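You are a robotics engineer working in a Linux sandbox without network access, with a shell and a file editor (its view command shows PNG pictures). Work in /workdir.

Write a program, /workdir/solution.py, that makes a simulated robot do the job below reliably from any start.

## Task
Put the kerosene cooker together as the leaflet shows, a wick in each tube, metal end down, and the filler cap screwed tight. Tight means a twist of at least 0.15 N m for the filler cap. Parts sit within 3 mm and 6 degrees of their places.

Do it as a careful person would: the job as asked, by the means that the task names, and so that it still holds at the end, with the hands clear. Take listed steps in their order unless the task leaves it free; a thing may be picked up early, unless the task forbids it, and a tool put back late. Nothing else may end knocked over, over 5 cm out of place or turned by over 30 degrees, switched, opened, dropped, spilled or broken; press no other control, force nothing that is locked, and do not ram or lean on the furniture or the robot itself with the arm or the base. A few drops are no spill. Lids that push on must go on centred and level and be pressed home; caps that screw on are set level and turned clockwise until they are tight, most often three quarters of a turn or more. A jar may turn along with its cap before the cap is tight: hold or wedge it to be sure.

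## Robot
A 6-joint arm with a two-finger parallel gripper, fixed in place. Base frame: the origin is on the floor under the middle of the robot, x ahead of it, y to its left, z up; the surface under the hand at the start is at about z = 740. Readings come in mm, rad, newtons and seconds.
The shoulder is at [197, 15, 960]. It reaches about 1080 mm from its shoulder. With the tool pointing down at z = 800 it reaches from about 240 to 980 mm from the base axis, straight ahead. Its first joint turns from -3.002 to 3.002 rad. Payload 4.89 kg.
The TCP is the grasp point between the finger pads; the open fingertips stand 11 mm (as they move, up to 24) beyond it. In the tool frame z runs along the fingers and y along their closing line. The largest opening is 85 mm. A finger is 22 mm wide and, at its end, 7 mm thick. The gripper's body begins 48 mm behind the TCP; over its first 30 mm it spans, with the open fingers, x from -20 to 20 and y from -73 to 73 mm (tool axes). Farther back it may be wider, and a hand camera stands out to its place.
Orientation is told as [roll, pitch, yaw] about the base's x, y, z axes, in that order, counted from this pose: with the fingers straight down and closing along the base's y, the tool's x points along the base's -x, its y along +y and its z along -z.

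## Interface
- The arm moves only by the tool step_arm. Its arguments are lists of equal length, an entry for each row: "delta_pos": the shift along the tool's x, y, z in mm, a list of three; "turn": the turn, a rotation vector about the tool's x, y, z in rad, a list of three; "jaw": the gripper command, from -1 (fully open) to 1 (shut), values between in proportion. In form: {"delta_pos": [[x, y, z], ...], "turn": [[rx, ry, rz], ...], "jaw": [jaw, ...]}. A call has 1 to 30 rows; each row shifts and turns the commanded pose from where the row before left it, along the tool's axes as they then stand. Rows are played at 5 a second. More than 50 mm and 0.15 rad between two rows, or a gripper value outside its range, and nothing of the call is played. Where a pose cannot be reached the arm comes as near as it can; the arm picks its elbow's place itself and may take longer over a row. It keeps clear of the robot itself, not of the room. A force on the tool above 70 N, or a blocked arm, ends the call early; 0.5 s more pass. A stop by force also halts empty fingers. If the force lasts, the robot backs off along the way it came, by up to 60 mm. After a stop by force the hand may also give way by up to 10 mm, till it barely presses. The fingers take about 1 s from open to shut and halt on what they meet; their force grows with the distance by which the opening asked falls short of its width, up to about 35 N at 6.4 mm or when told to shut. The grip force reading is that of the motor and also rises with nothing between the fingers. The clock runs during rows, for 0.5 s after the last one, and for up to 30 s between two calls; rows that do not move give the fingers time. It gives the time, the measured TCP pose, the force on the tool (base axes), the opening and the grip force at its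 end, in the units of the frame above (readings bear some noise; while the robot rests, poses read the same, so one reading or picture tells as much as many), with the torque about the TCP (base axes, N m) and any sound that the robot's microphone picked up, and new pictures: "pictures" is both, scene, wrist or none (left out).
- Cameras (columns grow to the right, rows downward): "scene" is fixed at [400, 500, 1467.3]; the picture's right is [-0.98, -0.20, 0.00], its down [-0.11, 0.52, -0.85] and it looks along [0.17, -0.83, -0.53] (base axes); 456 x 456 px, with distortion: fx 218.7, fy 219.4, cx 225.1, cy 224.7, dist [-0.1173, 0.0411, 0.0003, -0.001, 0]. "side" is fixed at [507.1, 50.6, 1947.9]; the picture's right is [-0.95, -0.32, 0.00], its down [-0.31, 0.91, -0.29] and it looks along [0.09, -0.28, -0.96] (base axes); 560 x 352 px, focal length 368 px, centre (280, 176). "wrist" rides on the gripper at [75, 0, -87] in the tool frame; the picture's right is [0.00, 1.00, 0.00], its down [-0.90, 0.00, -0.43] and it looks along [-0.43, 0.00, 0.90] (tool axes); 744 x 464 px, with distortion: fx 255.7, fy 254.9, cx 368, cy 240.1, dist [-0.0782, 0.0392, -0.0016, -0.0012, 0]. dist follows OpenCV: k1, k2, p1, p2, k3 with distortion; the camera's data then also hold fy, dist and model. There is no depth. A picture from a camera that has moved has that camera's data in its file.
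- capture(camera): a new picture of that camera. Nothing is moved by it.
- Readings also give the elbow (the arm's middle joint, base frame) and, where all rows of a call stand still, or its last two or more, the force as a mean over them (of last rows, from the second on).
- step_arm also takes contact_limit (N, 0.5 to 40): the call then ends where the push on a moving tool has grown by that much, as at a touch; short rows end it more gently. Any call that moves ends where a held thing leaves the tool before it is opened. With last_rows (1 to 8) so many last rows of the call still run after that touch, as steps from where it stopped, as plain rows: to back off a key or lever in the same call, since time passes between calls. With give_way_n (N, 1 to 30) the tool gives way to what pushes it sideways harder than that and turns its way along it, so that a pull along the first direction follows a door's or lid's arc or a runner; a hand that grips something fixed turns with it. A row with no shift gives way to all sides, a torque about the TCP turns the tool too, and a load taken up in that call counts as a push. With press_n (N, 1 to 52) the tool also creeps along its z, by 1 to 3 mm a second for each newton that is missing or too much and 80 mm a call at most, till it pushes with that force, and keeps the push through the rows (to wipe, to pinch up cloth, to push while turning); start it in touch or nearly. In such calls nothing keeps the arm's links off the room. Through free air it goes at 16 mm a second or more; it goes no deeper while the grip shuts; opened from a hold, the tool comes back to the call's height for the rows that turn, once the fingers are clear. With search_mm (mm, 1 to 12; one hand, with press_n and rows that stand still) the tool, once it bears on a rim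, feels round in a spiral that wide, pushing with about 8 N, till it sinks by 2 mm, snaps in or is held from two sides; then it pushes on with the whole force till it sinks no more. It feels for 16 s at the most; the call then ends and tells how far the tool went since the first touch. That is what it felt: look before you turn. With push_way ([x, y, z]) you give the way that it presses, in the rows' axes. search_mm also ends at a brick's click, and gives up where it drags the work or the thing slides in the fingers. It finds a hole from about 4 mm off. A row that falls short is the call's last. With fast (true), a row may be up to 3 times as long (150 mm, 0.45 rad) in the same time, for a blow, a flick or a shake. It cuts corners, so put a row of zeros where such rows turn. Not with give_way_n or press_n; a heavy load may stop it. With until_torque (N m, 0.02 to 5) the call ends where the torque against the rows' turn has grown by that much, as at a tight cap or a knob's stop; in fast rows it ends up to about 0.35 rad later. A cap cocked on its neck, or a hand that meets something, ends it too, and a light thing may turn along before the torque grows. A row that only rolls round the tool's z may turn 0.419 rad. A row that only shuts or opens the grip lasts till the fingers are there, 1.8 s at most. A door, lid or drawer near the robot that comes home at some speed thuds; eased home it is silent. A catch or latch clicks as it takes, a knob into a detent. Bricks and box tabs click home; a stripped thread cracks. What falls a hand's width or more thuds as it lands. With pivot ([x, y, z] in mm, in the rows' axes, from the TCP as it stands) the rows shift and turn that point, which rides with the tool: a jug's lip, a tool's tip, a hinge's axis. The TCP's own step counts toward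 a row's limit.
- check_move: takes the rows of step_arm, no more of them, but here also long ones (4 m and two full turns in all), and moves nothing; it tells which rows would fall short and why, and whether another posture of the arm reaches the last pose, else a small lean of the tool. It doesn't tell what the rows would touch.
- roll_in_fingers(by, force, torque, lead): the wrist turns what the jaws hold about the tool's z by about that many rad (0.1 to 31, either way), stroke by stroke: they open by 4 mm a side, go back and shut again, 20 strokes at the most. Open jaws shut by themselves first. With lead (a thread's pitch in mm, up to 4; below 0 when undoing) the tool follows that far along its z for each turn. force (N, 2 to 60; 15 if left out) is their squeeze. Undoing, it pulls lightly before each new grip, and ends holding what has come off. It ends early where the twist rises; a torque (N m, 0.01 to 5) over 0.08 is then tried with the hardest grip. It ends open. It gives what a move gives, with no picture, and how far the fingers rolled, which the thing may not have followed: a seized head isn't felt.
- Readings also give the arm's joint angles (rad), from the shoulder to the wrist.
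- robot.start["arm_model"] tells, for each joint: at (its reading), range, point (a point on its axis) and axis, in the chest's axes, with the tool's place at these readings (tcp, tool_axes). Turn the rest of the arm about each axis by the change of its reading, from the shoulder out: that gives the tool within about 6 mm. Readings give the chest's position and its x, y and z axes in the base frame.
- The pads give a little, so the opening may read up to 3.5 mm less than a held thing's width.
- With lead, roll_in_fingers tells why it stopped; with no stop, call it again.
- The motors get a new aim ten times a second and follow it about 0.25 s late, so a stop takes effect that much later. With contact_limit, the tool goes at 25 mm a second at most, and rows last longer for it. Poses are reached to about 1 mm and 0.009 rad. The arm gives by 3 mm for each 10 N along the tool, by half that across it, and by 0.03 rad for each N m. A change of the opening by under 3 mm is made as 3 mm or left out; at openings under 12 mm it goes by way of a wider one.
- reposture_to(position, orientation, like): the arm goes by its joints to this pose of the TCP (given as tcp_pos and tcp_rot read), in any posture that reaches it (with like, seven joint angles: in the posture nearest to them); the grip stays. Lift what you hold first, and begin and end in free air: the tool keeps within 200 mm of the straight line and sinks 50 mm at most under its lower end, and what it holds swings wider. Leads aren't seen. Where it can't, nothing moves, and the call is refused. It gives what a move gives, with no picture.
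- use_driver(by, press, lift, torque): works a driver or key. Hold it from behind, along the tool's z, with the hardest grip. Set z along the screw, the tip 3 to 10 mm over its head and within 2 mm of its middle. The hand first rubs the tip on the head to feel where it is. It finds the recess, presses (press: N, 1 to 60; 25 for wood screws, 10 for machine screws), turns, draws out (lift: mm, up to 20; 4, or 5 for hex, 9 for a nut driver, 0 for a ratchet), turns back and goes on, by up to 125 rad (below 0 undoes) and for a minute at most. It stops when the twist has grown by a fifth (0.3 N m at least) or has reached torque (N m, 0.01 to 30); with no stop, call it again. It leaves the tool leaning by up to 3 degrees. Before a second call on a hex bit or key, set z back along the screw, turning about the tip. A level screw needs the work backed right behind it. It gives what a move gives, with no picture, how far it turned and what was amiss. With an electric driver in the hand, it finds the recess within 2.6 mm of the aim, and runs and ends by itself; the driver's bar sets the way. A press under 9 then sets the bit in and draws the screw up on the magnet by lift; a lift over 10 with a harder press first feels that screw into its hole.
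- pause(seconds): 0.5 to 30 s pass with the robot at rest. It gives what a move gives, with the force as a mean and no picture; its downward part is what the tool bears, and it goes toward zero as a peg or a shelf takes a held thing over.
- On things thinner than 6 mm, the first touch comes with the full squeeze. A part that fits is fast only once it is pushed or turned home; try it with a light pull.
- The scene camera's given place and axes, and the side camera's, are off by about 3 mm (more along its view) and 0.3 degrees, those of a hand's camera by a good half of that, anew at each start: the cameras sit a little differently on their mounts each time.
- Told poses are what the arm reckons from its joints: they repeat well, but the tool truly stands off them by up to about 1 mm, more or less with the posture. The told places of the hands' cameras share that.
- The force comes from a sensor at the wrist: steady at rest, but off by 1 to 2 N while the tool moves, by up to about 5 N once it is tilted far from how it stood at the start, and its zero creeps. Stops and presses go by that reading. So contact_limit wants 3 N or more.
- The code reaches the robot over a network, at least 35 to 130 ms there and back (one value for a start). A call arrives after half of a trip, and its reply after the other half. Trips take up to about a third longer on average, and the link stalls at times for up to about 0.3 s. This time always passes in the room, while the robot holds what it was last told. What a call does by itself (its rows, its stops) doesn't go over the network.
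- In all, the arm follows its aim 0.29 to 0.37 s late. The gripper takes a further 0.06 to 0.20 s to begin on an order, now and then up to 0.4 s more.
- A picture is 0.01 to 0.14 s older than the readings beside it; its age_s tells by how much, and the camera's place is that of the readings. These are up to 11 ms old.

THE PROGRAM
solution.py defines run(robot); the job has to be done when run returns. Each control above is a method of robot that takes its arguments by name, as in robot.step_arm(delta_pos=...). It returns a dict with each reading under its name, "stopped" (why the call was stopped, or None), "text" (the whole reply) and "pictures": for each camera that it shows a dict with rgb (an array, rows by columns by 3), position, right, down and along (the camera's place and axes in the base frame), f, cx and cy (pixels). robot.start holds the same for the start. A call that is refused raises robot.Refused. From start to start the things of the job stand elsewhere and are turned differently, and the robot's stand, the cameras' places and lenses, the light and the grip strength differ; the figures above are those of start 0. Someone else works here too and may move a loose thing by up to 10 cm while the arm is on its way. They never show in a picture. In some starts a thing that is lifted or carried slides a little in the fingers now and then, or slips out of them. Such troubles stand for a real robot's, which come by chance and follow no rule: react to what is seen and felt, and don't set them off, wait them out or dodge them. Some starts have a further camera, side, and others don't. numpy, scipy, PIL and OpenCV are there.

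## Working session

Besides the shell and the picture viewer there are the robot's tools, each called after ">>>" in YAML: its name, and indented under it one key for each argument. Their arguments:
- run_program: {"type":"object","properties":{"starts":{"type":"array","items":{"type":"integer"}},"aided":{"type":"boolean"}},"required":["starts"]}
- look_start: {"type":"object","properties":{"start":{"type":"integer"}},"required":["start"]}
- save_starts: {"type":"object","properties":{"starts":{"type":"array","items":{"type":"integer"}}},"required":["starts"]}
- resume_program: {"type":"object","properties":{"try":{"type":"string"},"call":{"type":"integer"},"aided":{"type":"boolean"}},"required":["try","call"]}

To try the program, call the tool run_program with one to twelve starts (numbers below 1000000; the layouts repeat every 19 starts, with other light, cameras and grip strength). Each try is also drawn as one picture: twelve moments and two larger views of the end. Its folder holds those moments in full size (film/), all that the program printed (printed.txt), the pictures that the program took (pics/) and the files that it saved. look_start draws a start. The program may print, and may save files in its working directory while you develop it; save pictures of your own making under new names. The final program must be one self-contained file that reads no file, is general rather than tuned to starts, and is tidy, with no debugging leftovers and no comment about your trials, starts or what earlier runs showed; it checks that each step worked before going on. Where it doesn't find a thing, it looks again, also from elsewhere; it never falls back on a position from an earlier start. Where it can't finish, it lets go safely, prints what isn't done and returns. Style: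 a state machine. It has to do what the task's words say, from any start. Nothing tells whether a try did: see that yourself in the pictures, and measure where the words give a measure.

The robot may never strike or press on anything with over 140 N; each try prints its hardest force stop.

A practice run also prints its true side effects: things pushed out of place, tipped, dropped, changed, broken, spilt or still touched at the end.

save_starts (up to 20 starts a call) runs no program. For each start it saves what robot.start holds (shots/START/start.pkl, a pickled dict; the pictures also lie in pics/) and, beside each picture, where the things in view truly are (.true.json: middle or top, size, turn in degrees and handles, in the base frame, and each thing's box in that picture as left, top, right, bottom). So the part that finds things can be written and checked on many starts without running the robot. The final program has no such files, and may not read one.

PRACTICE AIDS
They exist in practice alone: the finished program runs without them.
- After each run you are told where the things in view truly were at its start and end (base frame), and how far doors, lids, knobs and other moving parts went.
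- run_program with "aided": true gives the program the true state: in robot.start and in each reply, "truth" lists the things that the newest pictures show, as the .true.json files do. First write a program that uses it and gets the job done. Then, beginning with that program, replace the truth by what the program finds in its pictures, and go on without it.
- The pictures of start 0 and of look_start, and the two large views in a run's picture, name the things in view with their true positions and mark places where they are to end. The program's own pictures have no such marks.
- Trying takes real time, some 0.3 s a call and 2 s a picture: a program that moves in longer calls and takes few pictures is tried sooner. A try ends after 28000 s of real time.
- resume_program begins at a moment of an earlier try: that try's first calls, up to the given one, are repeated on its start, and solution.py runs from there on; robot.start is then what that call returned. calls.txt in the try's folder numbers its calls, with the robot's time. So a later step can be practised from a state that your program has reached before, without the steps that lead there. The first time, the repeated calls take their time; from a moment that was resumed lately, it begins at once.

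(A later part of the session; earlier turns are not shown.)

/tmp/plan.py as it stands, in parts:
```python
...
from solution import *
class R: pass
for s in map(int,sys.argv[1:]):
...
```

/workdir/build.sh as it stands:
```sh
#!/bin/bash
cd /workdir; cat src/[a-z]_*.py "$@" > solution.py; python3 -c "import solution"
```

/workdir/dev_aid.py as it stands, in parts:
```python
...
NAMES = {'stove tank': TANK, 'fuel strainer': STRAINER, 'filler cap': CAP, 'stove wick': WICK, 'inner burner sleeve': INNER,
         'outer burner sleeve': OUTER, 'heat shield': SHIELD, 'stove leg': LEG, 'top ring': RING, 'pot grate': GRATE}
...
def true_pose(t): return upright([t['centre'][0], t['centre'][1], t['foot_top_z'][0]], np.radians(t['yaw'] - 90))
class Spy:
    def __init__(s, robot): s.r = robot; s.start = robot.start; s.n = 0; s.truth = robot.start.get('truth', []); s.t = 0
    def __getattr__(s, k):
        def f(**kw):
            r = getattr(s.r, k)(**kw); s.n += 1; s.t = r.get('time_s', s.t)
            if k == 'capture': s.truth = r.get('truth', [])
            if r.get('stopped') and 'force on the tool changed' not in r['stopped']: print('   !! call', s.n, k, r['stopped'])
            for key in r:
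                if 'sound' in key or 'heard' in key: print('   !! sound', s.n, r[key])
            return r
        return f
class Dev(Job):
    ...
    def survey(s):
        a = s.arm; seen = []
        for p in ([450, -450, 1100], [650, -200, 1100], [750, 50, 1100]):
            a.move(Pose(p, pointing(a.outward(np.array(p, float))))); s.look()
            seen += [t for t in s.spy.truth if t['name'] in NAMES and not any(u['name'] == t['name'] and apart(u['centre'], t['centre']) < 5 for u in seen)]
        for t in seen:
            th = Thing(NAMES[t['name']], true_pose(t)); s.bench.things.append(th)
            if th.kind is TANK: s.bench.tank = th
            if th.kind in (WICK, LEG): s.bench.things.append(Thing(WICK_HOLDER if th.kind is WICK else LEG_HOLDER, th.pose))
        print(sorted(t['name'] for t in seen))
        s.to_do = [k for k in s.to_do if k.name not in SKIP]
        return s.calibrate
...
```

```bash
cd /workdir && python3 - <<'E'
p='dev_aid.py'; s=open(p).read()
s=s.replace("a = s.arm; seen = []","a = s.arm; seen = [t for t in s.spy.truth if t['name'] in NAMES]")
s=s.replace("class Spy:","LOG = []\ndef print(*a, **k):\n    if not LOG: LOG.append(open('log.txt', 'w'))\n    LOG[0].write(' '.join(map(str, a)) + '\\n'); LOG[0].flush()\nclass Spy:")
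open(p,'w').write(s)
E
./build.sh dev_aid.py; sed -i 's/^class R: pass/class R: pass\nimport solution, builtins; solution.print=builtins.print; print=builtins.print/' /tmp/plan.py; head -c 600 runs/009_start8/printed.txt
```

```text
['fuel strainer', 'heat shield', 'inner burner sleeve', 'outer burner sleeve', 'pot grate', 'stove leg', 'stove leg', 'stove leg', 'stove tank', 'stove wick', 'stove wick', 'stove wick', 'stove wick', 'stove wick', 'stove wick', 'top ring']
   6    7.7 route gap 45.0 z 1100.0
   8   11.7 route gap 45.0 z 1010.0
  11   19.3 route gap 45.0 z 1010.0
  13   21.8 route gap 45.0 z 910.0
  15   26.5 route gap 45.0 z 910.0
  17   31.3 calibrate q 0.89 n 2565 d [0. 0. 0.] r [0.04 0.06 0.  ] | true-fit [-0.92  0.83 -0.3 ] tilt 0 (0.1) z [740.0, 843.0] dyaw 0.1
  17   31.3 choose strainer cost 245.45 lea
```

>>> run_program:
  starts: [17,8]
  aided: true

```text
start 17: the program ran to its end; ended at 635 s after 309 calls; force stops 0; side effects: none; picture: runs/010_start17/film.png
truly, at the start (base frame, mm): stove tank middle [622.0, -260.0, 791.0], turned -132.0 degrees; stove wick middle [653.0, 8.0, 777.0], turned -134.0 degrees; stove wick middle [629.0, -16.0, 777.0], turned -134.0 degrees; stove wick middle [605.0, -41.0, 777.0], turned -134.0 degrees; stove wick middle [582.0, -65.0, 777.0], turned -134.0 degrees; inner burner sleeve middle [511.0, -440.0, 782.0], turned -142.0 degrees; outer burner sleeve middle [377.0, -401.0, 780.0], turned 4.0 degrees; heat shield middle [294.0, -546.0, 785.0], turned -128.0 degrees; stove leg middle [784.0, 177.0, 828.0], turned -133.0 degrees; stove leg middle [753.0, 145.0, 828.0], turned -133.0 degrees; stove leg middle [723.0, 112.0, 828.0], turned -133.0 degrees; top ring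 middle [850.0, -59.0, 749.0], turned -124.0 degrees; pot grate middle [556.0, -637.0, 754.0], turned 152.0 degrees; fuel strainer middle [515.0, -55.0, 754.0], turned 52.0 degrees; filler cap middle [505.0, -127.0, 748.0], turned -44.0 degrees; leg holder middle [753.0, 145.0, 754.0], turned -43.0 degrees
truly, at the end (base frame, mm): stove tank middle [687.0, -258.0, 791.0], turned -133.0 degrees; stove wick middle [534.0, -203.0, 745.0], turned 66.0 degrees; stove wick middle [557.0, -252.0, 745.0], turned 166.0 degrees; stove wick middle [520.0, -312.0, 745.0], turned 24.0 degrees; stove wick middle [607.0, -213.0, 817.0], turned 35.0 degrees; stove wick middle [603.0, -370.0, 745.0], turned -157.0 degrees; stove wick middle [716.0, -246.0, 845.0], turned 9.0 degrees; inner burner sleeve middle [334.0, -280.0, 768.0], turned -89.0 degrees; outer burner sleeve middle [448.0, -154.0, 792.0], turned -75.0 degrees; heat shield middle [441.0, -156.0, 804.0], turned 103.0 degrees; stove leg middle [544.0, -238.0, 759.0], turned 173.0 degrees; stove leg middle [1097.0, -89.0, 750.0], turned 155.0 degrees; stove leg middle [714.0, -415.0, 781.0], turned -152.0 degrees; top ring middle [487.0, -337.0, 788.0], turned -162.0 degrees; pot grate middle [444.0, -317.0, 786.0], turned -133.0 degrees; fuel strainer middle [588.0, -166.0, 754.0], turned -127.0 degrees

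start 8: the program ran to its end; ended at 514 s after 258 calls; force stops 0; side effects: none; picture: runs/010_start8/film.png
truly, at the start (base frame, mm): stove tank middle [839.0, -223.0, 791.0], turned 148.0 degrees; stove wick middle [718.0, -38.0, 777.0], turned -129.0 degrees; stove wick middle [697.0, -64.0, 777.0], turned -129.0 degrees; inner burner sleeve middle [614.0, -304.0, 782.0], turned -39.0 degrees; outer burner sleeve middle [514.0, -354.0, 780.0], turned -45.0 degrees; heat shield middle [411.0, -461.0, 785.0], turned -115.0 degrees; stove leg middle [950.0, 181.0, 828.0], turned -136.0 degrees; stove leg middle [918.0, 150.0, 828.0], turned -136.0 degrees; stove leg middle [886.0, 119.0, 828.0], turned -136.0 degrees; top ring middle [1077.0, 12.0, 749.0], turned 166.0 degrees; pot grate middle [612.0, -626.0, 754.0], turned -4.0 degrees; fuel strainer middle [661.0, -118.0, 754.0], turned -44.0 degrees; filler cap middle [625.0, -177.0, 748.0], turned -43.0 degrees; wick holder middle [751.0, 2.0, 753.0], turned -129.0 degrees
truly, at the end (base frame, mm): stove tank middle [839.0, -223.0, 791.0], turned 148.0 degrees; stove wick middle [809.0, -204.0, 826.0], turned -63.0 degrees; stove wick middle [808.0, -241.0, 826.0], turned 158.0 degrees; stove wick middle [837.0, -259.0, 826.0], turned -152.0 degrees; inner burner sleeve middle [839.0, -224.0, 877.0], turned -42.0 degrees; outer burner sleeve middle [839.0, -224.0, 875.0], turned -21.0 degrees; heat shield middle [839.0, -224.0, 880.0], turned -72.0 degrees; stove leg middle [792.0, -135.0, 875.0], turned 178.0 degrees; stove leg middle [786.0, -308.0, 875.0], turned 98.0 degrees; stove leg middle [939.0, -227.0, 875.0], turned -152.0 degrees; top ring middle [839.0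, -222.0, 949.0], turned 148.0 degrees; pot grate middle [838.0, -223.0, 952.0], turned 103.0 degrees; fuel strainer middle [891.0, -141.0, 828.0], turned -93.0 degrees; filler cap middle [891.0, -141.0, 839.0], turned 113.0 degrees; wick holder middle [751.0, 2.0, 753.0], turned -130.0 degrees; leaflet middle [1175.0, -324.0, 873.0], turned -143.0 degrees
```

```bash
cd /workdir; grep -v "route\|opened" runs/010_start17/log.txt | cut -c1-210
```

```text
['filler cap', 'fuel strainer', 'heat shield', 'inner burner sleeve', 'outer burner sleeve', 'pot grate', 'stove leg', 'stove leg', 'stove leg', 'stove tank', 'stove wick', 'stove wick', 'stove wick', 'stove wi
  17   33.3 calibrate q 0.91 n 2548 d [0. 0. 0.] r [0.02 0.05 0.  ] | true-fit [ 1.24 -0.86 -0.26] tilt 0 (0.1) z [740.0, 843.0] dyaw 0.4
  17   33.3 choose strainer cost 240.31 lean 0.0 roll 0.07
  19   38.9 locate q 0.50 n 50 d [-0.91  1.88 -0.01] r [-0. -0. -0.] | true-fit [ 0.91 -1.88 -0.49] tilt 0 (0.0) z [740.0, 769.0]
  21   42.2 down p [514.6 -53.4 786.6] F [-0.3 -0.4  0.6] T [ 0.04 -0.07  0.02] w 42.2 err [ 0.51 -0.28 -0.24] touched False
  22   43.9 shut p [514.5 -53.4 786.6] F [-0.3 -0.3  0.6] T [ 0.03 -0.06  0.02] w 25.5
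  23   47.3 carried p [ 549.2 -193.3  900.3] F [-0.5 -0.3  0.5] T [ 0.04 -0.07  0.03] w 25.5 cost 240.16 roll -0.07
  24   47.3 in hand q 0.48 n 41 d [-0.22  0.64 -1.06] r [ 0.03 -1.05  0.05] | true-fit [ 1.85 -1.49 -1.24] tilt 0 (1.2) z [854.0, 883.0]
  24   47.3 tank q 0.06 n 120 d [-0.53  0.06 -0.05] r [-0. -0. -0.] | true-fit [66.82  1.06 -0.21] tilt 0 (0.0) z [740.0, 843.0] dyaw -0.6
  26   51.0 lowered p [ 549.1 -194.1  855.1] F [ 0.2 -0.3  0.3] T [0.03 0.02 0.01] w 25.5 off [ 0.79  0.51 -4.15] touched False
  29   53.6 check q 0.06 n 19 d [-1.27  0.36 -0.58] r [-0.15 -0.53  0.  ] | true-fit [ 36.61  22.62 -73.63] tilt 180 (0.6) z [740.0, 769.0]
  29   53.6 choose filler cap cost 249.65 lean 0.0 roll 0.02
  31   56.6 locate q 0.50 n 43 d [-1.6   1.78 -0.13] r [-0. -0.  0.]
  36   63.4 down p [ 503.  -125.   767.8] F [-0.1 -0.6  0.5] T [0.05 0.02 0.  ] w 52.2 err [-0.4   0.22 -0.11] touched False
  37   65.1 shut p [ 503.1 -125.   767.8] F [ 0.1 -0.5  0.5] T [0.05 0.06 0.  ] w 34.4
  38   72.0 carried p [ 547.7 -193.1  885.3] F [-0.6 -0.9 -0.3] T [ 0.12 -0.09  0.03] w 34.4 cost 0.01 roll -2.69
  39   72.0 in hand q 0.94 n 17 d [-1.94  0.02 -0.77] r [-0.01 -1.18 -0.  ]
  39   72.0 tank q 0.02 n 324 d [ 0.57 -1.42  0.03] r [ 0.    0.   -0.02] | true-fit [66.24  2.49 -0.24] tilt 0 (0.0) z [740.0, 843.0] dyaw -0.6
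  44   78.2 lowered p [ 549.8 -195.1  858.3] F [-0.3 -0.3  0.1] T [ 0.   -0.05  0.04] w 34.4 off [ 0.49 -0.88 -3.63] touched False
   !! call 45 roll_in_fingers the grip shut on nothing
  45  102.7 rolled p [ 549.8 -195.3  853.5] F [ 0.1 -0.2  0.4] T [-0.02  0.01  0.  ] w 0.0 off [-3.37 -2.6  -8.37] text time_s: 102.7
tcp_pos: [549.8, -195.3, 853.5]
tcp_rot: [-0.014, -0.012, -0.211]
ft_force: [0.1, -0.2, 0.4]
mean force: [0.07, -0.26, 0.27]
torque: [-0.02, 0.01, 0.0]
grip_width: 0.0
grasp_force: 28.1
joint angles: [-0.634, 0.297, 0.0, 2.042, 2.354, 1.578, -0.422]
elbow: [164.9, -68.1, 1366.0]
chest position: [-0.1, -0.0, 959.8]
chest axes: [[1.0, 0.0, 0.0], [0.0, 1.0, 0.0], [0.0, 0.0, 1.0]]
fingers rolled: 5.411
strokes: 2
stopped: the grip shut on nothing
  46  103.8 regrip p [ 549.8 -195.3  853.5] F [ 0.1 -0.3  0.2] T [0.   0.02 0.  ] w 0.0
  47  105.1 twist p [ 549.8 -195.3  853.5] F [-0.3 -0.3  0. ] T [ 0.01 -0.06  0.  ] w 0.0 roll -0.39
  48  106.4 twist p [ 549.8 -195.3  853.6] F [-0.1 -0.4  0.1] T [ 0.03 -0.03 -0.01] w 0.0 roll -0.36
  49  107.7 twist p [ 549.7 -195.3  853.6] F [-0.4 -0.5  0.1] T [ 0.04 -0.06  0.01] w 0.0 roll -0.33
  50  109.0 twist p [ 549.8 -195.4  853.6] F [-0.1 -0.5  0.5] T [0.03 0.01 0.  ] w 0.0 roll -0.3
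  51  110.3 twist p [ 549.7 -195.4  853.6] F [ 0.1 -0.2  0.7] T [0.01 0.02 0.03] w 0.0 roll -0.27
  52  111.5 twist p [ 549.7 -195.4  853.7] F [-0.1  0.   0.5] T [-0.02  0.02  0.01] w 0.0 roll -0.24
  53  112.8 twist p [ 549.7 -195.4  853.7] F [ 0.3 -0.3  0.3] T [0.03 0.06 0.  ] w 0.0 roll -0.21
  54  114.1 twist p [ 549.7 -195.4  853.7] F [ 0.3 -0.5  0.4] T [0.05 0.03 0.01] w 0.0 roll -0.18
  55  115.5 twist p [ 549.7 -195.4  853.7] F [-0.3 -0.9  0.6] T [ 0.11 -0.04  0.  ] w 0.0 roll -0.15
  56  116.7 twist p [ 549.8 -195.3  853.7] F [ 0.4 -0.3  0.1] T [ 0.03  0.06 -0.02] w 0.0 roll -0.13
  57  118.0 twist p [ 549.8 -195.3  853.7] F [ 0.2 -0.2  0.5] T [ 0.02  0.03 -0.02] w 0.0 roll -0.1
  58  119.3 twist p [ 549.8 -195.3  853.7] F [ 0.2 -0.9  0.2] T [ 0.11  0.04 -0.02] w 0.0 roll -0.06
  61  122.5 check q 0.00 n 43 d [0.13 0.08 0.02] r [-0.  0. -0.]
  61  122.5 choose wick cost 293.42 lean 0.0 roll -1.18
  63  128.0 locate q 0.52 n 51 d [-0.42  0.49  0.01] r [-0.65 -0.63  0.  ] | true-fit [ 0.76 -0.84 -0.01] tilt 0 (0.9) z [746.0, 808.0]
  65  131.5 down p [580.3 -63.6 821.5] F [ 0.  -0.2  0.6] T [0.02 0.01 0.04] w 24.4 err [-0.45  0.06  0.3 ] touched False
  66  133.2 shut p [580.3 -63.6 821.4] F [ 0.1 -0.1  0.5] T [0.02 0.03 0.03] w 10.0
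  67  138.8 carried p [ 655.4 -267.9  925.2] F [ 0.1 -0.5  0.6] T [ 0.07 -0.01  0.01] w 10.0 cost 278.92 roll 0.28
  68  138.8 in hand q 0.93 n 27 d [2.23 0.16 0.54] r [-0.11  0.32  0.01] | true-fit [ 0.68 -0.5   0.75] tilt 1 (0.3) z [850.0, 912.0]
  68  138.8 tank q 0.01 n 440 d [ 1.2  -0.34  0.03] r [ 0.  0. -0.] | true-fit [65.04  2.83 -0.27] tilt 0 (0.0) z [740.0, 843.0] dyaw -0.6
  70  141.3 lowered p [ 657.4 -269.4  910.1] F [ 0.3 -0.4  1.1] T [0.01 0.01 0.01] w 10.0 off [-0.63 -0.13 39.38] touched True
  71  142.4 lowered p [ 657.4 -269.4  910.1] F [ 0.7 -0.6  1.6] T [0.02 0.01 0.01] w 10.0 off [-0.63 -0.13 39.38] touched True
  73  159.8 searched p [ 655.7 -272.   909.2] F [ 2.3 -0.2  7.7] T [-0.04 -0.14  0.  ] w 10.0 off [ 1.24 -2.75 38.46] text 7.7]
mean force: [0.08, -0.06, 8.2]
torque: [-0.04, -0.14, 0.0]
grip_width: 10.0
grasp_force: 35.7
joint angles: [-0.635, 0.473, 0.0, 1.599, 2.089, 1.571, 0.293]
elbow: [220.1, -108.9, 1337.9]
joints allow a turn about the tool's z of: [2.793, -3.316]
the tool went since the first touch: [-1.8, -2.8, -0.9]
chest position: [-0.2, 0.1, 959.8]
chest axes: [[1.0, 0.0, 0.0001], [0.0, 1.0, -0.0001], [-0.0001, 0.0001, 1.0]]
  76  163.0 check q 0.38 n 25 d [-1.13 -0.65  0.12] r [ 0.62 -1.1  -0.  ] | true-fit [ 0.61 -1.46 40.12] tilt 0 (1.3) z [835.0, 897.0]
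  76  163.0 choose wick cost 303.45 lean 0.0 roll -0.95
  78  168.7 locate q 0.47 n 48 d [-0.95  1.85 -0.  ] r [0.34 0.41 0.  ] | true-fit [ 0.73 -1.67  0.01] tilt 0 (0.5) z [746.0, 808.0]
  83  175.5 down p [604.8 -38.6 820.2] F [ 0.3 -0.4  0.7] T [0.03 0.04 0.01] w 24.4 err [ 0.22  1.   -0.99] touched False
  84  177.2 shut p [605.  -38.8 820.3] F [ 0.7 -0.7  1.1] T [-0.02 -0.01  0.01] w 10.0
  85  183.9 carried p [ 633.1 -294.8  924.3] F [ 0.  -0.4  0.5] T [ 0.05 -0.01  0.01] w 10.0 cost 328.59 roll 1.28
  86  183.9 in hand q 0.56 n 25 d [ 1.37 -2.72 -0.06] r [ 2.08  0.57 -0.1 ] | true-fit [ 0.8  -1.37 -0.03] tilt 1 (2.0) z [850.0, 912.0]
  86  183.9 tank q 0.05 n 394 d [ 3.02 -1.06 -0.18] r [-0.    0.   -0.02] | true-fit [62.03  3.89 -0.09] tilt 0 (0.0) z [740.0, 843.0] dyaw -0.6
  91  189.7 lowered p [ 635.2 -297.6  911. ] F [ 0.  -0.2  0.3] T [0.01 0.03 0.  ] w 10.0 off [ 0.9  -0.33 42.09] touched True
  92  190.9 lowered p [ 634.9 -298.   909.2] F [ 0.1 -1.   1. ] T [0.06 0.04 0.01] w 10.0 off [ 1.23 -0.46 40.29] touched True
  94  208.3 searched p [ 637.8 -298.5  908.1] F [-3.7  2.4  8.9] T [0.23 0.28 0.03] w 10.0 off [-0.24  1.77 39.21] text , 8.9]
mean force: [-1.96, -0.5, 8.41]
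torque: [0.23, 0.28, 0.03]
grip_width: 10.0
grasp_force: 36.3
joint angles: [-0.686, 0.463, 0.0, 1.623, 2.11, 1.567, 1.295]
elbow: [211.0, -115.2, 1340.0]
joints allow a turn about the tool's z of: [1.745, -4.189]
the tool went since the first touch: [2.7, -1.0, -1.0]
chest position: [-0.3, 0.1, 959.8]
chest axes: [[1.0, 0.0, 0.0003], [0.0, 1.0, -0.0002], [-0.0003, 0.0002, 1.0]]
  97  211.3 check q 0.33 n 32 d [ 0.51  0.47 -0.28] r [-0.62 -0.03  0.  ] | true-fit [-34.34 -27.61 -25.31] tilt 90 (0.6) z [793.0, 807.0]
  97  211.3 choose wick cost 294.23 lean 0.0 roll -1.07
  99  219.1 locate q 0.63 n 50 d [-2.02  1.72  0.04] r [ 0.53  0.69 -0.  ] | true-fit [ 1.65 -1.43 -0.04] tilt 0 (0.9) z [746.0, 808.0]
 102  223.8 down p [627.9 -15.2 820.7] F [-0.4 -0.5  0.7] T [ 0.06 -0.06  0.  ] w 23.7 err [ 0.01 -0.22 -0.53] touched False
 103  225.2 shut p [627.9 -15.2 820.7] F [-0.6 -0.4  1. ] T [ 0.05 -0.08 -0.01] w 10.4
 104  231.0 carried p [ 651.2 -235.4  923.5] F [ 0.  -0.7  0.5] T [0.09 0.02 0.  ] w 10.0 cost 308.12 roll 0.49
 105  231.0 in hand q 0.86 n 28 d [ 2.18 -1.46  0.3 ] r [ 1.28  0.98 -0.03] | true-fit [ 0.19 -0.79  0.47] tilt 2 (1.9) z [849.0, 911.0]
 105  231.0 tank q 0.01 n 368 d [-0.76 -0.79  0.04] r [ 0.   -0.   -0.03] | true-fit [62.78  4.68 -0.13] tilt 0 (0.0) z [740.0, 843.0] dyaw -0.6
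 110  236.5 lowered p [ 648.4 -237.4  916.2] F [0.4 0.  0.7] T [ 0.06  0.06 -0.01] w 10.0 off [ 0.65 -0.35 46.56] touched True
 111  237.6 lowered p [ 648.5 -236.8  916.3] F [ 0.3 -0.8  1.3] T [0.07 0.   0.  ] w 10.0 off [ 0.02 -0.21 46.66] touched True
 113  255.1 searched p [ 646.6 -238.9  915.4] F [ 3.6 -0.8  8.9] T [ 0.03 -0.28 -0.01] w 10.0 off [ 1.31 -2.26 45.76] text .9]
mean force: [-0.1, -0.49, 8.35]
torque: [0.03, -0.28, -0.01]
grip_width: 10.0
grasp_force: 35.7
joint angles: [-0.606, 0.414, 0.0, 1.679, 2.126, 1.555, 0.492]
elbow: [204.0, -91.0, 1349.1]
joints allow a turn about the tool's z of: [2.443, -3.491]
the tool went since the first touch: [-1.8, -2.6, -0.8]
chest position: [-0.2, 0.1, 959.8]
chest axes: [[1.0, 0.0, 0.0001], [0.0, 1.0, -0.0001], [-0.0001, 0.0001, 1.0]]
 116  258.5 check q 0.16 n 32 d [-0.2   0.52 -0.26] r [-0.43 -0.18  0.  ] | true-fit [-32.22  20.37  -3.37] tilt 139 (0.5) z [795.0, 849.0]
 116  258.5 choose wick cost 292.72 lean 0.0 roll -1.02
 118  264.8 locate q 0.58 n 52 d [-2.39  2.15 -0.01] r [ 0.66  0.83 -0.  ] | true-fit [ 0.94 -1.79  0.01] tilt 0 (1.1) z [746.0, 808.0]
 123  271.5 down p [651.4   8.9 821.4] F [0.2 0.1 0.8] T [-0.01  0.02  0.04] w 24.4 err [-0.3  -0.39  0.22] touched False
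 124  273.0 shut p [651.4   8.9 821.4] F [0.4 0.1 0.7] T [-0.02  0.06  0.02] w 10.4
 125  277.8 carried p [ 598.3 -290.3  923.7] F [-0.4 -0.5  0.3] T [ 0.05 -0.03  0.02] w 10.4 cost 280.45 roll -0.32
 126  277.8 in hand q 0.80 n 28 d [ 1.32 -0.8   0.56] r [ 0.81  0.13 -0.01] | true-fit [ 0.52 -1.28  1.28] tilt 2 (0.6) z [848.0, 911.0]
 126  277.8 tank q 0.04 n 337 d [-0.08  0.37  0.01] r [ 0. -0. -0.] | true-fit [62.87  4.32 -0.15] tilt 0 (0.0) z [740.0, 843.0] dyaw -0.5
 131  284.7 lowered p [ 600.2 -290.8  890.3] F [ 0.2 -1.1  1.3] T [ 0.12  0.02 -0.02] w 10.0 off [ 0.02 -0.99 19.67] touched True
 132  285.8 lowered p [ 600.2 -291.1  890.2] F [ 0.3 -1.5  1.4] T [ 0.12 -0.01  0.  ] w 10.0 off [ 0.29 -1.35 19.57] touched True
 135  288.4 check q 0.44 n 25 d [-0.03 -1.07  0.5 ] r [-0.03  0.32  0.  ] | true-fit [ 0.02 -0.07 19.86] tilt 0 (0.3) z [815.0, 877.0]
 135  288.4 choose wick cost 291.84 lean 0.0 roll -0.97
 137  293.8 locate q 0.66 n 42 d [-1.09  1.07 -0.02] r [-0.6  -0.37  0.  ] | true-fit [ 0.29 -1.4   0.02] tilt 0 (0.7) z [746.0, 808.0]
 142  300.6 down p [675.2  34.  821.4] F [ 0.4 -0.5  0.7] T [0.05 0.05 0.  ] w 23.7 err [-0.22  0.14  0.22] touched False
 143  302.1 shut p [675.2  34.  821.5] F [ 0.2 -0.5  0.7] T [0.05 0.02 0.  ] w 10.0
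 144  306.8 carried p [ 613.7 -226.9  926.6] F [ 0.2 -0.3  0.8] T [ 0.02  0.06 -0.01] w 10.0 cost 276.57 roll -0.22
 145  306.8 in hand q 0.84 n 28 d [2.37 0.23 0.76] r [0.1  1.1  0.03] | true-fit [ 0.88 -0.57  0.69] tilt 1 (1.0) z [851.0, 913.0]
 145  306.8 tank q 0.02 n 311 d [-0.24 -0.61 -0.01] r [ 0.   -0.   -0.03] | true-fit [63.11  4.92 -0.14] tilt 0 (0.0) z [740.0, 843.0] dyaw -0.5
 150  314.8 lowered p [ 613.8 -230.   870.6] F [ 0.4 -0.5  1.8] T [0.04 0.08 0.02] w 10.0 off [ 0.5  -1.02 -0.35] touched True
 153  317.3 check q 0.83 n 25 d [ 0.03 -0.93  0.86] r [0.   0.27 0.  ] | true-fit [ 1.77 -1.47 -0.49] tilt 0 (0.3) z [795.0, 857.0]
 153  317.3 choose wick cost 367.5 lean 0.0 roll -1.27
 155  323.2 locate q 0.49 n 57 d [-0.16  0.12  0.02] r [-0.46 -0.33  0.  ] | true-fit [ 0.34 -0.37 -0.02] tilt 0 (0.6) z [746.0, 808.0]
 159  328.8 down p [698.8  58.  821.1] F [ 0.2 -0.4  0.6] T [0.06 0.02 0.02] w 23.7 err [-0.61  0.28 -0.12] touched False
 160  330.5 shut p [698.8  58.  821.2] F [ 0.3 -0.3  0.5] T [0.02 0.02 0.02] w 10.0
 162  338.8 carried p [ 587.7 -254.4  925.2] F [ 0.  -0.2  0.6] T [0.01 0.   0.01] w 10.0 cost 342.63 roll 1.11
 163  338.8 in hand q 0.61 n 34 d [ 2.09 -1.06 -0.32] r [ 0.83  1.58 -0.03] | true-fit [ 0.84 -0.9  -0.32] tilt 1 (1.6) z [850.0, 912.0]
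 163  338.8 tank q 0.03 n 356 d [-0.22 -1.09 -0.  ] r [ 0.   -0.   -0.01] | true-fit [63.33  6.02 -0.13] tilt 0 (0.0) z [740.0, 843.0] dyaw -0.5
 168  346.7 lowered p [ 588.8 -257.3  870.2] F [-0.1  0.2  0.7] T [-0.01 -0.03  0.  ] w 9.6 off [1.15 0.48 0.67] touched True
 171  349.3 check q 0.97 n 31 d [-0.15 -0.32  1.02] r [0.26 0.41 0.  ] | true-fit [ 0.4  -2.31 -0.66] tilt 0 (0.5) z [795.0, 857.0]
 171  349.3 choose inner sleeve cost 0.08 lean 0.0 roll -0.08
 173  353.9 locate q 0.16 n 70 d [-1.33  1.65 -0.08] r [ 0.  0. -0.] | true-fit [ 1.33 -1.65  0.08] tilt 0 (0.0) z [740.0, 824.0]
 175  358.1 down p [ 509.2 -437.8  818.3] F [ 0.7 -0.1  0.6] T [0.   0.08 0.01] w 75.8 err [-0.47  0.55  0.68] touched False
 176  359.8 shut p [ 509.2 -437.8  818.5] F [ 0.5 -0.6  0.6] T [0.08 0.06 0.  ] w 55.9
 177  363.7 carried p [ 623.8 -262.9  949.2] F [ 0.   0.5 -0.2] T [-0.07  0.02  0.02] w 55.9 cost 0.04 roll -0.08
 178  363.7 in hand q 0.21 n 106 d [ 3.   -1.59  0.05] r [ 0.92  0.3  -0.08] | true-fit [10.66 -5.22  1.41] tilt 16 (1.0) z [865.0, 962.0]
 178  363.7 tank q 0.00 n 292 d [-0.06 -0.26 -0.  ] r [ 0. -0.  0.] | true-fit [63.38  6.28 -0.13] tilt 0 (0.0) z [740.0, 843.0] dyaw -0.5
 183  370.1 lowered p [ 625.8 -265.5  924.6] F [-0.2 -0.5  0.8] T [ 0.07 -0.04  0.02] w 55.9 off [ 0.37 -0.26 11.34] touched True
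 184  371.2 lowered p [ 625.7 -265.6  924.4] F [-0.4 -0.7  0.5] T [ 0.09 -0.09  0.01] w 55.9 off [ 0.34 -0.4  11.14] touched True
 186  388.6 searched p [ 624.5 -265.8  919.4] F [ 1.6 -1.6  6.5] T [ 0.16 -0.15 -0.05] w 55.9 off [ 0.15 -1.16  6.12] text -1.6, 6.5]
mean force: [-0.2, -0.69, 7.09]
torque: [0.16, -0.15, -0.05]
grip_width: 55.9
grasp_force: 34.7
joint angles: [-0.663, 0.398, 0.0, 1.682, 2.087, 1.555, -0.11]
elbow: [193.9, -96.0, 1352.1]
joints allow a turn about the tool's z of: [3.142, -2.967]
the tool went since the first touch: [-1.3, 0.0, -4.9]
chest position: [-0.2, -0.0, 959.8]
chest axes: [[1.0, 0.0, 0.0001], [0.0, 1.0, 0.0], [-0.0001, 0.0, 1.0]]
 189  391.8 check q 0.09 n 137 d [-1.3  -0.51  0.87] r [-0.79  0.65  0.  ] | true-fit [-308.79    2.21  -96.49] tilt 69 (1.0) z [738.0, 824.0]
 189  391.8 choose outer sleeve cost 342.27 lean 0.0 roll 0.06
 191  397.1 locate q 0.68 n 177 d [-1.41  1.32  0.16] r [0. 0. 0.] | true-fit [ 1.41 -1.32 -0.16] tilt 0 (0.0) z [740.0, 820.0]
 196  404.3 down p [ 328.1 -411.6  826. ] F [-0.1  0.   0.3] T [-0.01 -0.03  0.  ] w 23.7 err [-0.92 -0.31 -0.36] touched False
 197  406.0 shut p [ 328.  -411.6  825.9] F [-0.3 -0.3  0.4] T [0.   0.01 0.  ] w 4.1
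 198  410.8 carried p [ 591.1 -300.8 1018. ] F [ 0.4 -0.8 -0.7] T [0.07 0.1  0.02] w 4.1 cost 336.76 roll 0.02
 199  410.8 in hand q 0.92 n 144 d [ 1.73 -0.95 -0.  ] r [ 0.21  0.23 -0.42] | true-fit [ 0.85 -1.09 -0.31] tilt 0 (0.3) z [932.0, 1012.0]
 199  410.8 tank q 0.02 n 282 d [-1.44  1.2  -0.05] r [-0.   -0.   -0.01] | true-fit [64.82  5.09 -0.08] tilt 0 (0.0) z [740.0, 843.0] dyaw -0.5
 204  420.2 lowered p [ 590.8 -299.   932.2] F [ 0.  -0.8 -1.1] T [0.08 0.01 0.03] w 4.1 off [ 0.34 -0.44 11.87] touched True
 205  421.4 lowered p [ 590.5 -298.8  931.2] F [-0.4  0.   0.6] T [-0.04 -0.18  0.  ] w 4.1 off [ 0.16 -0.24 11.01] touched True
   !! call 207 step_arm stopped in row 3: it sank and bears again, or is held from two sides; the commanded pose is now the measured one
 207  426.5 searched p [ 586.8 -298.8  921.3] F [-0.9 -0.8  1.2] T [ 0.09 -0.18  0.01] w 4.1 off [2.48 5.58 6.4 ] text joint angles: [-0.784, 0.321, 0.0, 1.815, 2.217, 1.461, -0.047]
elbow: [160.0, -90.1, 1363.1]
joints allow a turn about the tool's z of: [2.967, -2.967]
the tool went since the first touch: [-3.6, 0.0, -9.4]
chest position: [-0.1, -0.0, 959.8]
chest axes: [[1.0, 0.0, 0.0], [0.0, 1.0, 0.0], [0.0, 0.0, 1.0]]
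stopped in row 3: it sank and bears again, or is held from two sides; the commanded pose is now the measured one
 210  429.1 check q 0.13 n 109 d [-0.23 -0.3  -0.68] r [-0.04 -0.29 -0.  ] | true-fit [-13.75  11.35  -5.9 ] tilt 26 (0.3) z [803.0, 934.0]
 210  429.1 choose heat shield cost 346.46 lean 0.0 roll 0.03
 212  434.3 locate q 0.70 n 181 d [-0.87  1.76 -0.13] r [-0. -0.  0.] | true-fit [ 0.87 -1.76  0.13] tilt 0 (0.0) z [740.0, 830.0]
 217  441.3 down p [ 230.6 -546.5  839. ] F [-0.1 -0.3  0.3] T [ 0.04 -0.03  0.  ] w 24.1 err [ 0.43 -0.06 -1.07] touched False
 218  442.9 shut p [ 230.6 -546.4  839. ] F [ 0.  -0.4  0.3] T [-0.07  0.04 -0.01] w 4.1
 219  448.4 carried p [ 578.7 -309.5 1032. ] F [-0.1 -0.6 -1.6] T [0.01 0.06 0.03] w 4.1 cost 331.78 roll -0.03
 220  448.4 in hand q 0.65 n 144 d [ 2.29 -1.61  0.09] r [ 1.03  1.51 -0.06] | true-fit [ 0.78 -0.63  0.12] tilt 0 (1.7) z [932.0, 1023.0]
 220  448.4 tank q 0.03 n 159 d [1.18 0.54 0.03] r [-0.    0.    0.01] | true-fit [63.64  4.55 -0.11] tilt 0 (0.0) z [740.0, 843.0] dyaw -0.5
 223  453.1 lowered p [ 579.6 -308.6  995.6] F [ 0.4 -0.8 -1.5] T [0.04 0.14 0.  ] w 4.1 off [-1.16  0.64 63.19] touched True
 224  455.7 lowered p [ 580.5 -309.2  965.8] F [-1.  -0.5  0.4] T [-0.01  0.    0.06] w 4.1 off [-0.22  0.8  33.4 ] touched True
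   !! call 226 step_arm stopped in row 3: it sank and bears again, or is held from two sides; the commanded pose is now the measured one
 226  472.7 searched p [ 576.6 -312.8  958.9] F [-0.4 -0.7  1.3] T [ 0.07 -0.04  0.09] w 4.1 off [ 0.23  2.3  31.3 ] text joint angles: [-0.81, 0.291, 0.0, 1.728, 2.051, 1.468, -0.079]
elbow: [148.9, -84.3, 1366.9]
joints allow a turn about the tool's z of: [3.142, -2.967]
the tool went since the first touch: [-3.1, -3.3, -6.2]
chest position: [-0.1, -0.0, 959.8]
chest axes: [[1.0, 0.0, 0.0], [0.0, 1.0, 0.0], [0.0, 0.0, 1.0]]
stopped in row 3: it sank and bears again, or is held from two sides; the commanded pose is now the measured one
 229  475.7 check q 0.08 n 161 d [0.31 0.1  1.3 ] r [-0.22 -1.01 -0.  ] | true-fit [-182.88  108.28  -76.9 ] tilt 90 (1.0) z [715.0, 893.0]
 229  475.7 choose leg cost 1.56 lean 0.0 roll -0.5
 231  481.0 locate q 0.70 n 82 d [-1.12  0.42  0.01] r [-0.39  0.45 -0.  ] | true-fit [ 0.51 -0.95 -0.  ] tilt 0 (0.6) z [750.0, 906.0]
 236  489.7 down p [722.  113.3 882.7] F [-0.1 -0.6  1.3] T [0.07 0.   0.01] w 30.0 err [-0.91 -0.02  0.51] touched False
 237  491.2 shut p [721.9 113.4 881.6] F [-0.5 -0.6  0.9] T [ 0.06 -0.08 -0.02] w 14.1
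 238  497.6 carried p [ 694.1 -329.4  960.5] F [ 0.3 -0.7 -0.2] T [ 0.07  0.05 -0.01] w 14.1 cost 0.04 roll 0.08
 239  497.6 in hand q 0.66 n 80 d [-0.61  0.17 -0.24] r [ 0.12 -0.52 -0.01] | true-fit [ 0.17 -0.59 -0.14] tilt 0 (0.3) z [829.0, 985.0]
 239  497.6 tank q 0.08 n 72 d [1.47 0.18 0.02] r [-0.    0.    0.02] | true-fit [62.18  4.37 -0.13] tilt 0 (0.0) z [740.0, 843.0] dyaw -0.5
 242  501.0 lowered p [ 697.6 -329.8  948.7] F [-0.1 -0.7  1.3] T [ 0.03 -0.04  0.  ] w 14.1 off [ 0.42 -0.16 20.72] touched True
 243  502.2 lowered p [ 698.1 -330.3  948.6] F [-0.2  0.   1.2] T [-0.07 -0.14 -0.02] w 14.1 off [-0.06 -0.18 20.61] touched True
 245  519.8 searched p [ 698.4 -331.9  947.8] F [1.6 0.7 6.3] T [ 0.13 -0.27 -0.01] w 14.1 off [ 1.4  -0.51 19.82] text  6.3]
mean force: [-0.28, -1.11, 7.58]
torque: [0.13, -0.27, -0.01]
grip_width: 14.1
grasp_force: 35.6
joint angles: [-0.67, 0.59, 0.0, 1.299, 1.88, 1.562, 0.094]
elbow: [250.0, -140.9, 1313.1]
joints allow a turn about the tool's z of: [2.967, -3.142]
the tool went since the first touch: [0.9, -2.0, -0.8]
chest position: [-0.2, 0.1, 959.8]
chest axes: [[1.0, 0.0, 0.0001], [0.0, 1.0, -0.0001], [-0.0001, 0.0001, 1.0]]
 248  523.2 check q 0.14 n 97 d [-0.06 -0.14  0.06] r [ 0.14  0.37 -0.  ] | true-fit [ 14.99 -84.77 -93.68] tilt 121 (0.4) z [727.0, 835.0]
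 248  523.2 choose leg cost 6.86 lean 0.0 roll -0.46
 250  528.4 locate q 0.94 n 59 d [-0.45  0.4   0.03] r [-0.18  0.43 -0.  ] | true-fit [-0.14 -0.65 -0.03] tilt 0 (0.5) z [750.0, 906.0]
 255  537.0 down p [753.2 146.2 881.8] F [-0.1 -0.1  0.8] T [ 0.   -0.03  0.  ] w 29.6 err [-0.35  0.38 -0.41] touched False
 256  538.7 shut p [753.2 146.1 881.7] F [-0.1 -0.5  0.8] T [ 0.01 -0.04  0.  ] w 14.1
 257  544.3 carried p [ 645.2 -163.8  961.6] F [-0.3 -0.3 -0.1] T [ 0.03 -0.03 -0.02] w 14.1 cost 5.46 roll 0.95
 258  544.3 in hand q 0.41 n 81 d [ 0.63 -0.75 -0.32] r [ 0.19 -0.42 -0.11] | true-fit [ 0.9  -0.79 -0.24] tilt 1 (0.8) z [829.0, 986.0]
 258  544.3 tank q 0.02 n 99 d [0.04 0.05 0.  ] r [-0.  0. -0.] | true-fit [62.14  4.31 -0.13] tilt 0 (0.0) z [740.0, 843.0] dyaw -0.5
 261  549.0 lowered p [ 646.8 -165.   926.8] F [-0.3 -0.7  0.7] T [ 0.1  -0.03  0.02] w 14.1 off [-0.25 -0.2  -1.18] touched True
 264  551.7 check q 0.86 n 101 d [-0.55  0.48  1.48] r [-4.2  -0.54  0.  ] | true-fit [ 1.82 -6.51 -2.89] tilt 0 (4.2) z [795.0, 951.0]
 264  551.7 choose leg cost 3.75 lean 0.0 roll -0.06
 266  557.0 locate q 0.94 n 94 d [-0.69  1.24  0.01] r [-0.17  0.59  0.  ] | true-fit [-0.11 -1.48 -0.  ] tilt 0 (0.6) z [750.0, 906.0]
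 268  562.5 down p [784.8 177.4 882. ] F [-0.2 -0.7  0.8] T [ 0.08 -0.04  0.01] w 29.6 err [ 0.13 -1.24 -0.19] touched False
 269  564.2 shut p [784.9 177.5 882.2] F [-0.1 -0.7  0.8] T [ 0.07 -0.03 -0.01] w 14.1
 270  570.9 carried p [ 528.4 -293.7  960.2] F [-0.3 -0.4  0.1] T [ 0.03 -0.04 -0.02] w 14.1 cost 3.78 roll -0.76
 271  570.9 in hand q 0.76 n 54 d [-1.08  1.13  0.2 ] r [-0.48 -1.08  0.01] | true-fit [ 1.07 -0.31  0.21] tilt 1 (1.3) z [828.0, 984.0]
 271  570.9 tank q 0.06 n 53 d [2.41 0.32 0.12] r [-0.    0.    0.06] | true-fit [59.73  3.99 -0.24] tilt 0 (0.0) z [740.0, 843.0] dyaw -0.6
 273  574.2 lowered p [ 532.7 -293.3  925. ] F [ 0.5 -0.4  0.6] T [ 0.04  0.08 -0.01] w 14.1 off [-0.53 -0.22 -4.15] touched False
 276  577.2 check q 0.30 n 65 d [0.85 1.21 0.73] r [ 0.58  1.49 -0.  ] | true-fit [ -2.82  -1.23 -57.44] tilt 0 (1.6) z [740.0, 896.0]
 276  577.2 choose top ring cost 11.45 lean 0.0 roll 0.64
 278  583.2 locate q 0.67 n 192 d [-0.95  0.87  0.23] r [0.   0.   0.36] | true-fit [ 0.95 -0.87 -0.23] tilt 0 (0.0) z [740.0, 758.0] dyaw -0.4
 282  589.1 down p [927.9  24.9 768.8] F [ 0.  -0.5  1.1] T [ 0.06  0.   -0.01] w 26.6 err [-0.52 -0.18 -0.13] touched False
 283  591.0 shut p [927.9  24.9 768.8] F [ 0.  -0.7  0.9] T [-0.04 -0.11  0.01] w 3.0
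 284  595.7 carried p [ 717.  -192.4  994.6] F [ 0.1 -0.6 -1. ] T [ 0.21 -0.21  0.  ] w 3.3 cost 1.12 roll 0.43
 285  595.7 in hand q 0.17 n 81 d [-0.3  -0.25  0.59] r [-0.17 -0.39 -0.07] | true-fit [-1.18  3.18 -4.33] tilt 2 (0.7) z [956.0, 985.0] dyaw -2.7
 285  595.7 tank q 0.03 n 22 d [ 0.13 -0.16 -0.  ] r [0. 0. 0.] | true-fit [59.6   4.15 -0.24] tilt 0 (0.0) z [740.0, 843.0] dyaw -0.6
 289  600.5 lowered p [ 718.5 -191.1  979.7] F [-0.2 -0.6 -1.7] T [ 0.23 -0.22 -0.01] w 3.3 off [ 0.05  0.41 12.61] touched True
 290  602.0 lowered p [ 718.4 -191.6  974.4] F [-0.2 -0.4 -0.4] T [ 0.22 -0.15 -0.01] w 3.3 off [-0.31  0.13  7.54] touched True
   !! call 292 step_arm stopped in row 3: it sank and bears again, or is held from two sides; the commanded pose is now the measured one
 292  607.0 searched p [ 716.8 -190.6  960.4] F [ 0.1 -0.9 -0.3] T [ 0.35 -0.07 -0.03] w 3.3 off [-4.03  2.94  2.89] text 
joint angles: [-0.473, 0.578, 0.0, 1.251, 1.67, 1.59, 0.435]
elbow: [270.0, -100.0, 1316.0]
joints allow a turn about the tool's z of: [2.618, -3.491]
the tool went since the first touch: [-1.7, 1.1, -13.7]
chest position: [-0.1, -0.0, 959.8]
chest axes: [[1.0, 0.0, 0.0], [0.0, 1.0, 0.0], [0.0, 0.0, 1.0]]
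stopped in row 3: it sank and bears again, or is held from two sides; the commanded pose is now the measured one
 295  609.7 check q 0.01 n 172 d [0.32 0.37 0.05] r [-0.06  0.01 -0.01] | true-fit [  -8.72  -66.24 -132.79] tilt 36 (0.1) z [711.0, 920.0] dyaw -57.6
 295  609.7 choose grate cost 40.27 lean 0.0 roll -0.56
 297  615.8 locate q 0.78 n 345 d [-0.57  1.28 -0.03] r [-0.    0.    0.22] | true-fit [ 0.57 -1.28  0.03] tilt 0 (0.0) z [740.0, 769.0] dyaw -0.2
 301  621.7 down p [ 591.2 -654.4  777.2] F [-0.3 -0.6  1.4] T [ 0.09 -0.01  0.01] w 25.9 err [ 0.38 -0.03  0.53] touched False
 302  623.4 shut p [ 591.1 -654.3  777.3] F [-0.7 -0.9  3. ] T [0.27 0.34 0.1 ] w 8.1
 303  629.2 carried p [ 667.7 -260.8  994.2] F [ 0.2 -0.4 -4. ] T [ 0.08 -0.13  0.  ] w 8.1 cost 40.98 roll -0.65
 304  629.2 in hand q 0.58 n 248 d [-0.45  1.41 -0.38] r [ 0.15 -0.04  0.14] | true-fit [ 1.04 -0.9  -0.12] tilt 0 (0.4) z [956.0, 986.0] dyaw 0.5
 304  629.2 tank q 0.04 n 82 d [ 0.09  0.17 -0.  ] r [-0.    0.    0.01] | true-fit [59.51  3.98 -0.24] tilt 0 (0.0) z [740.0, 843.0] dyaw -0.6
 306  632.4 lowered p [ 667.6 -262.1  963.6] F [-0.1 -0.9 -3.3] T [ 0.12 -0.19  0.01] w 8.1 off [ 0.33 -0.33 -4.13] touched False
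 309  634.9 check q 0.07 n 224 d [ 1.25  0.31 -2.83] r [-0.9   2.48 -0.62] | true-fit [-185.35  -55.55 -155.9 ] tilt 16 (2.6) z [738.0, 833.0] dyaw -44.9
```

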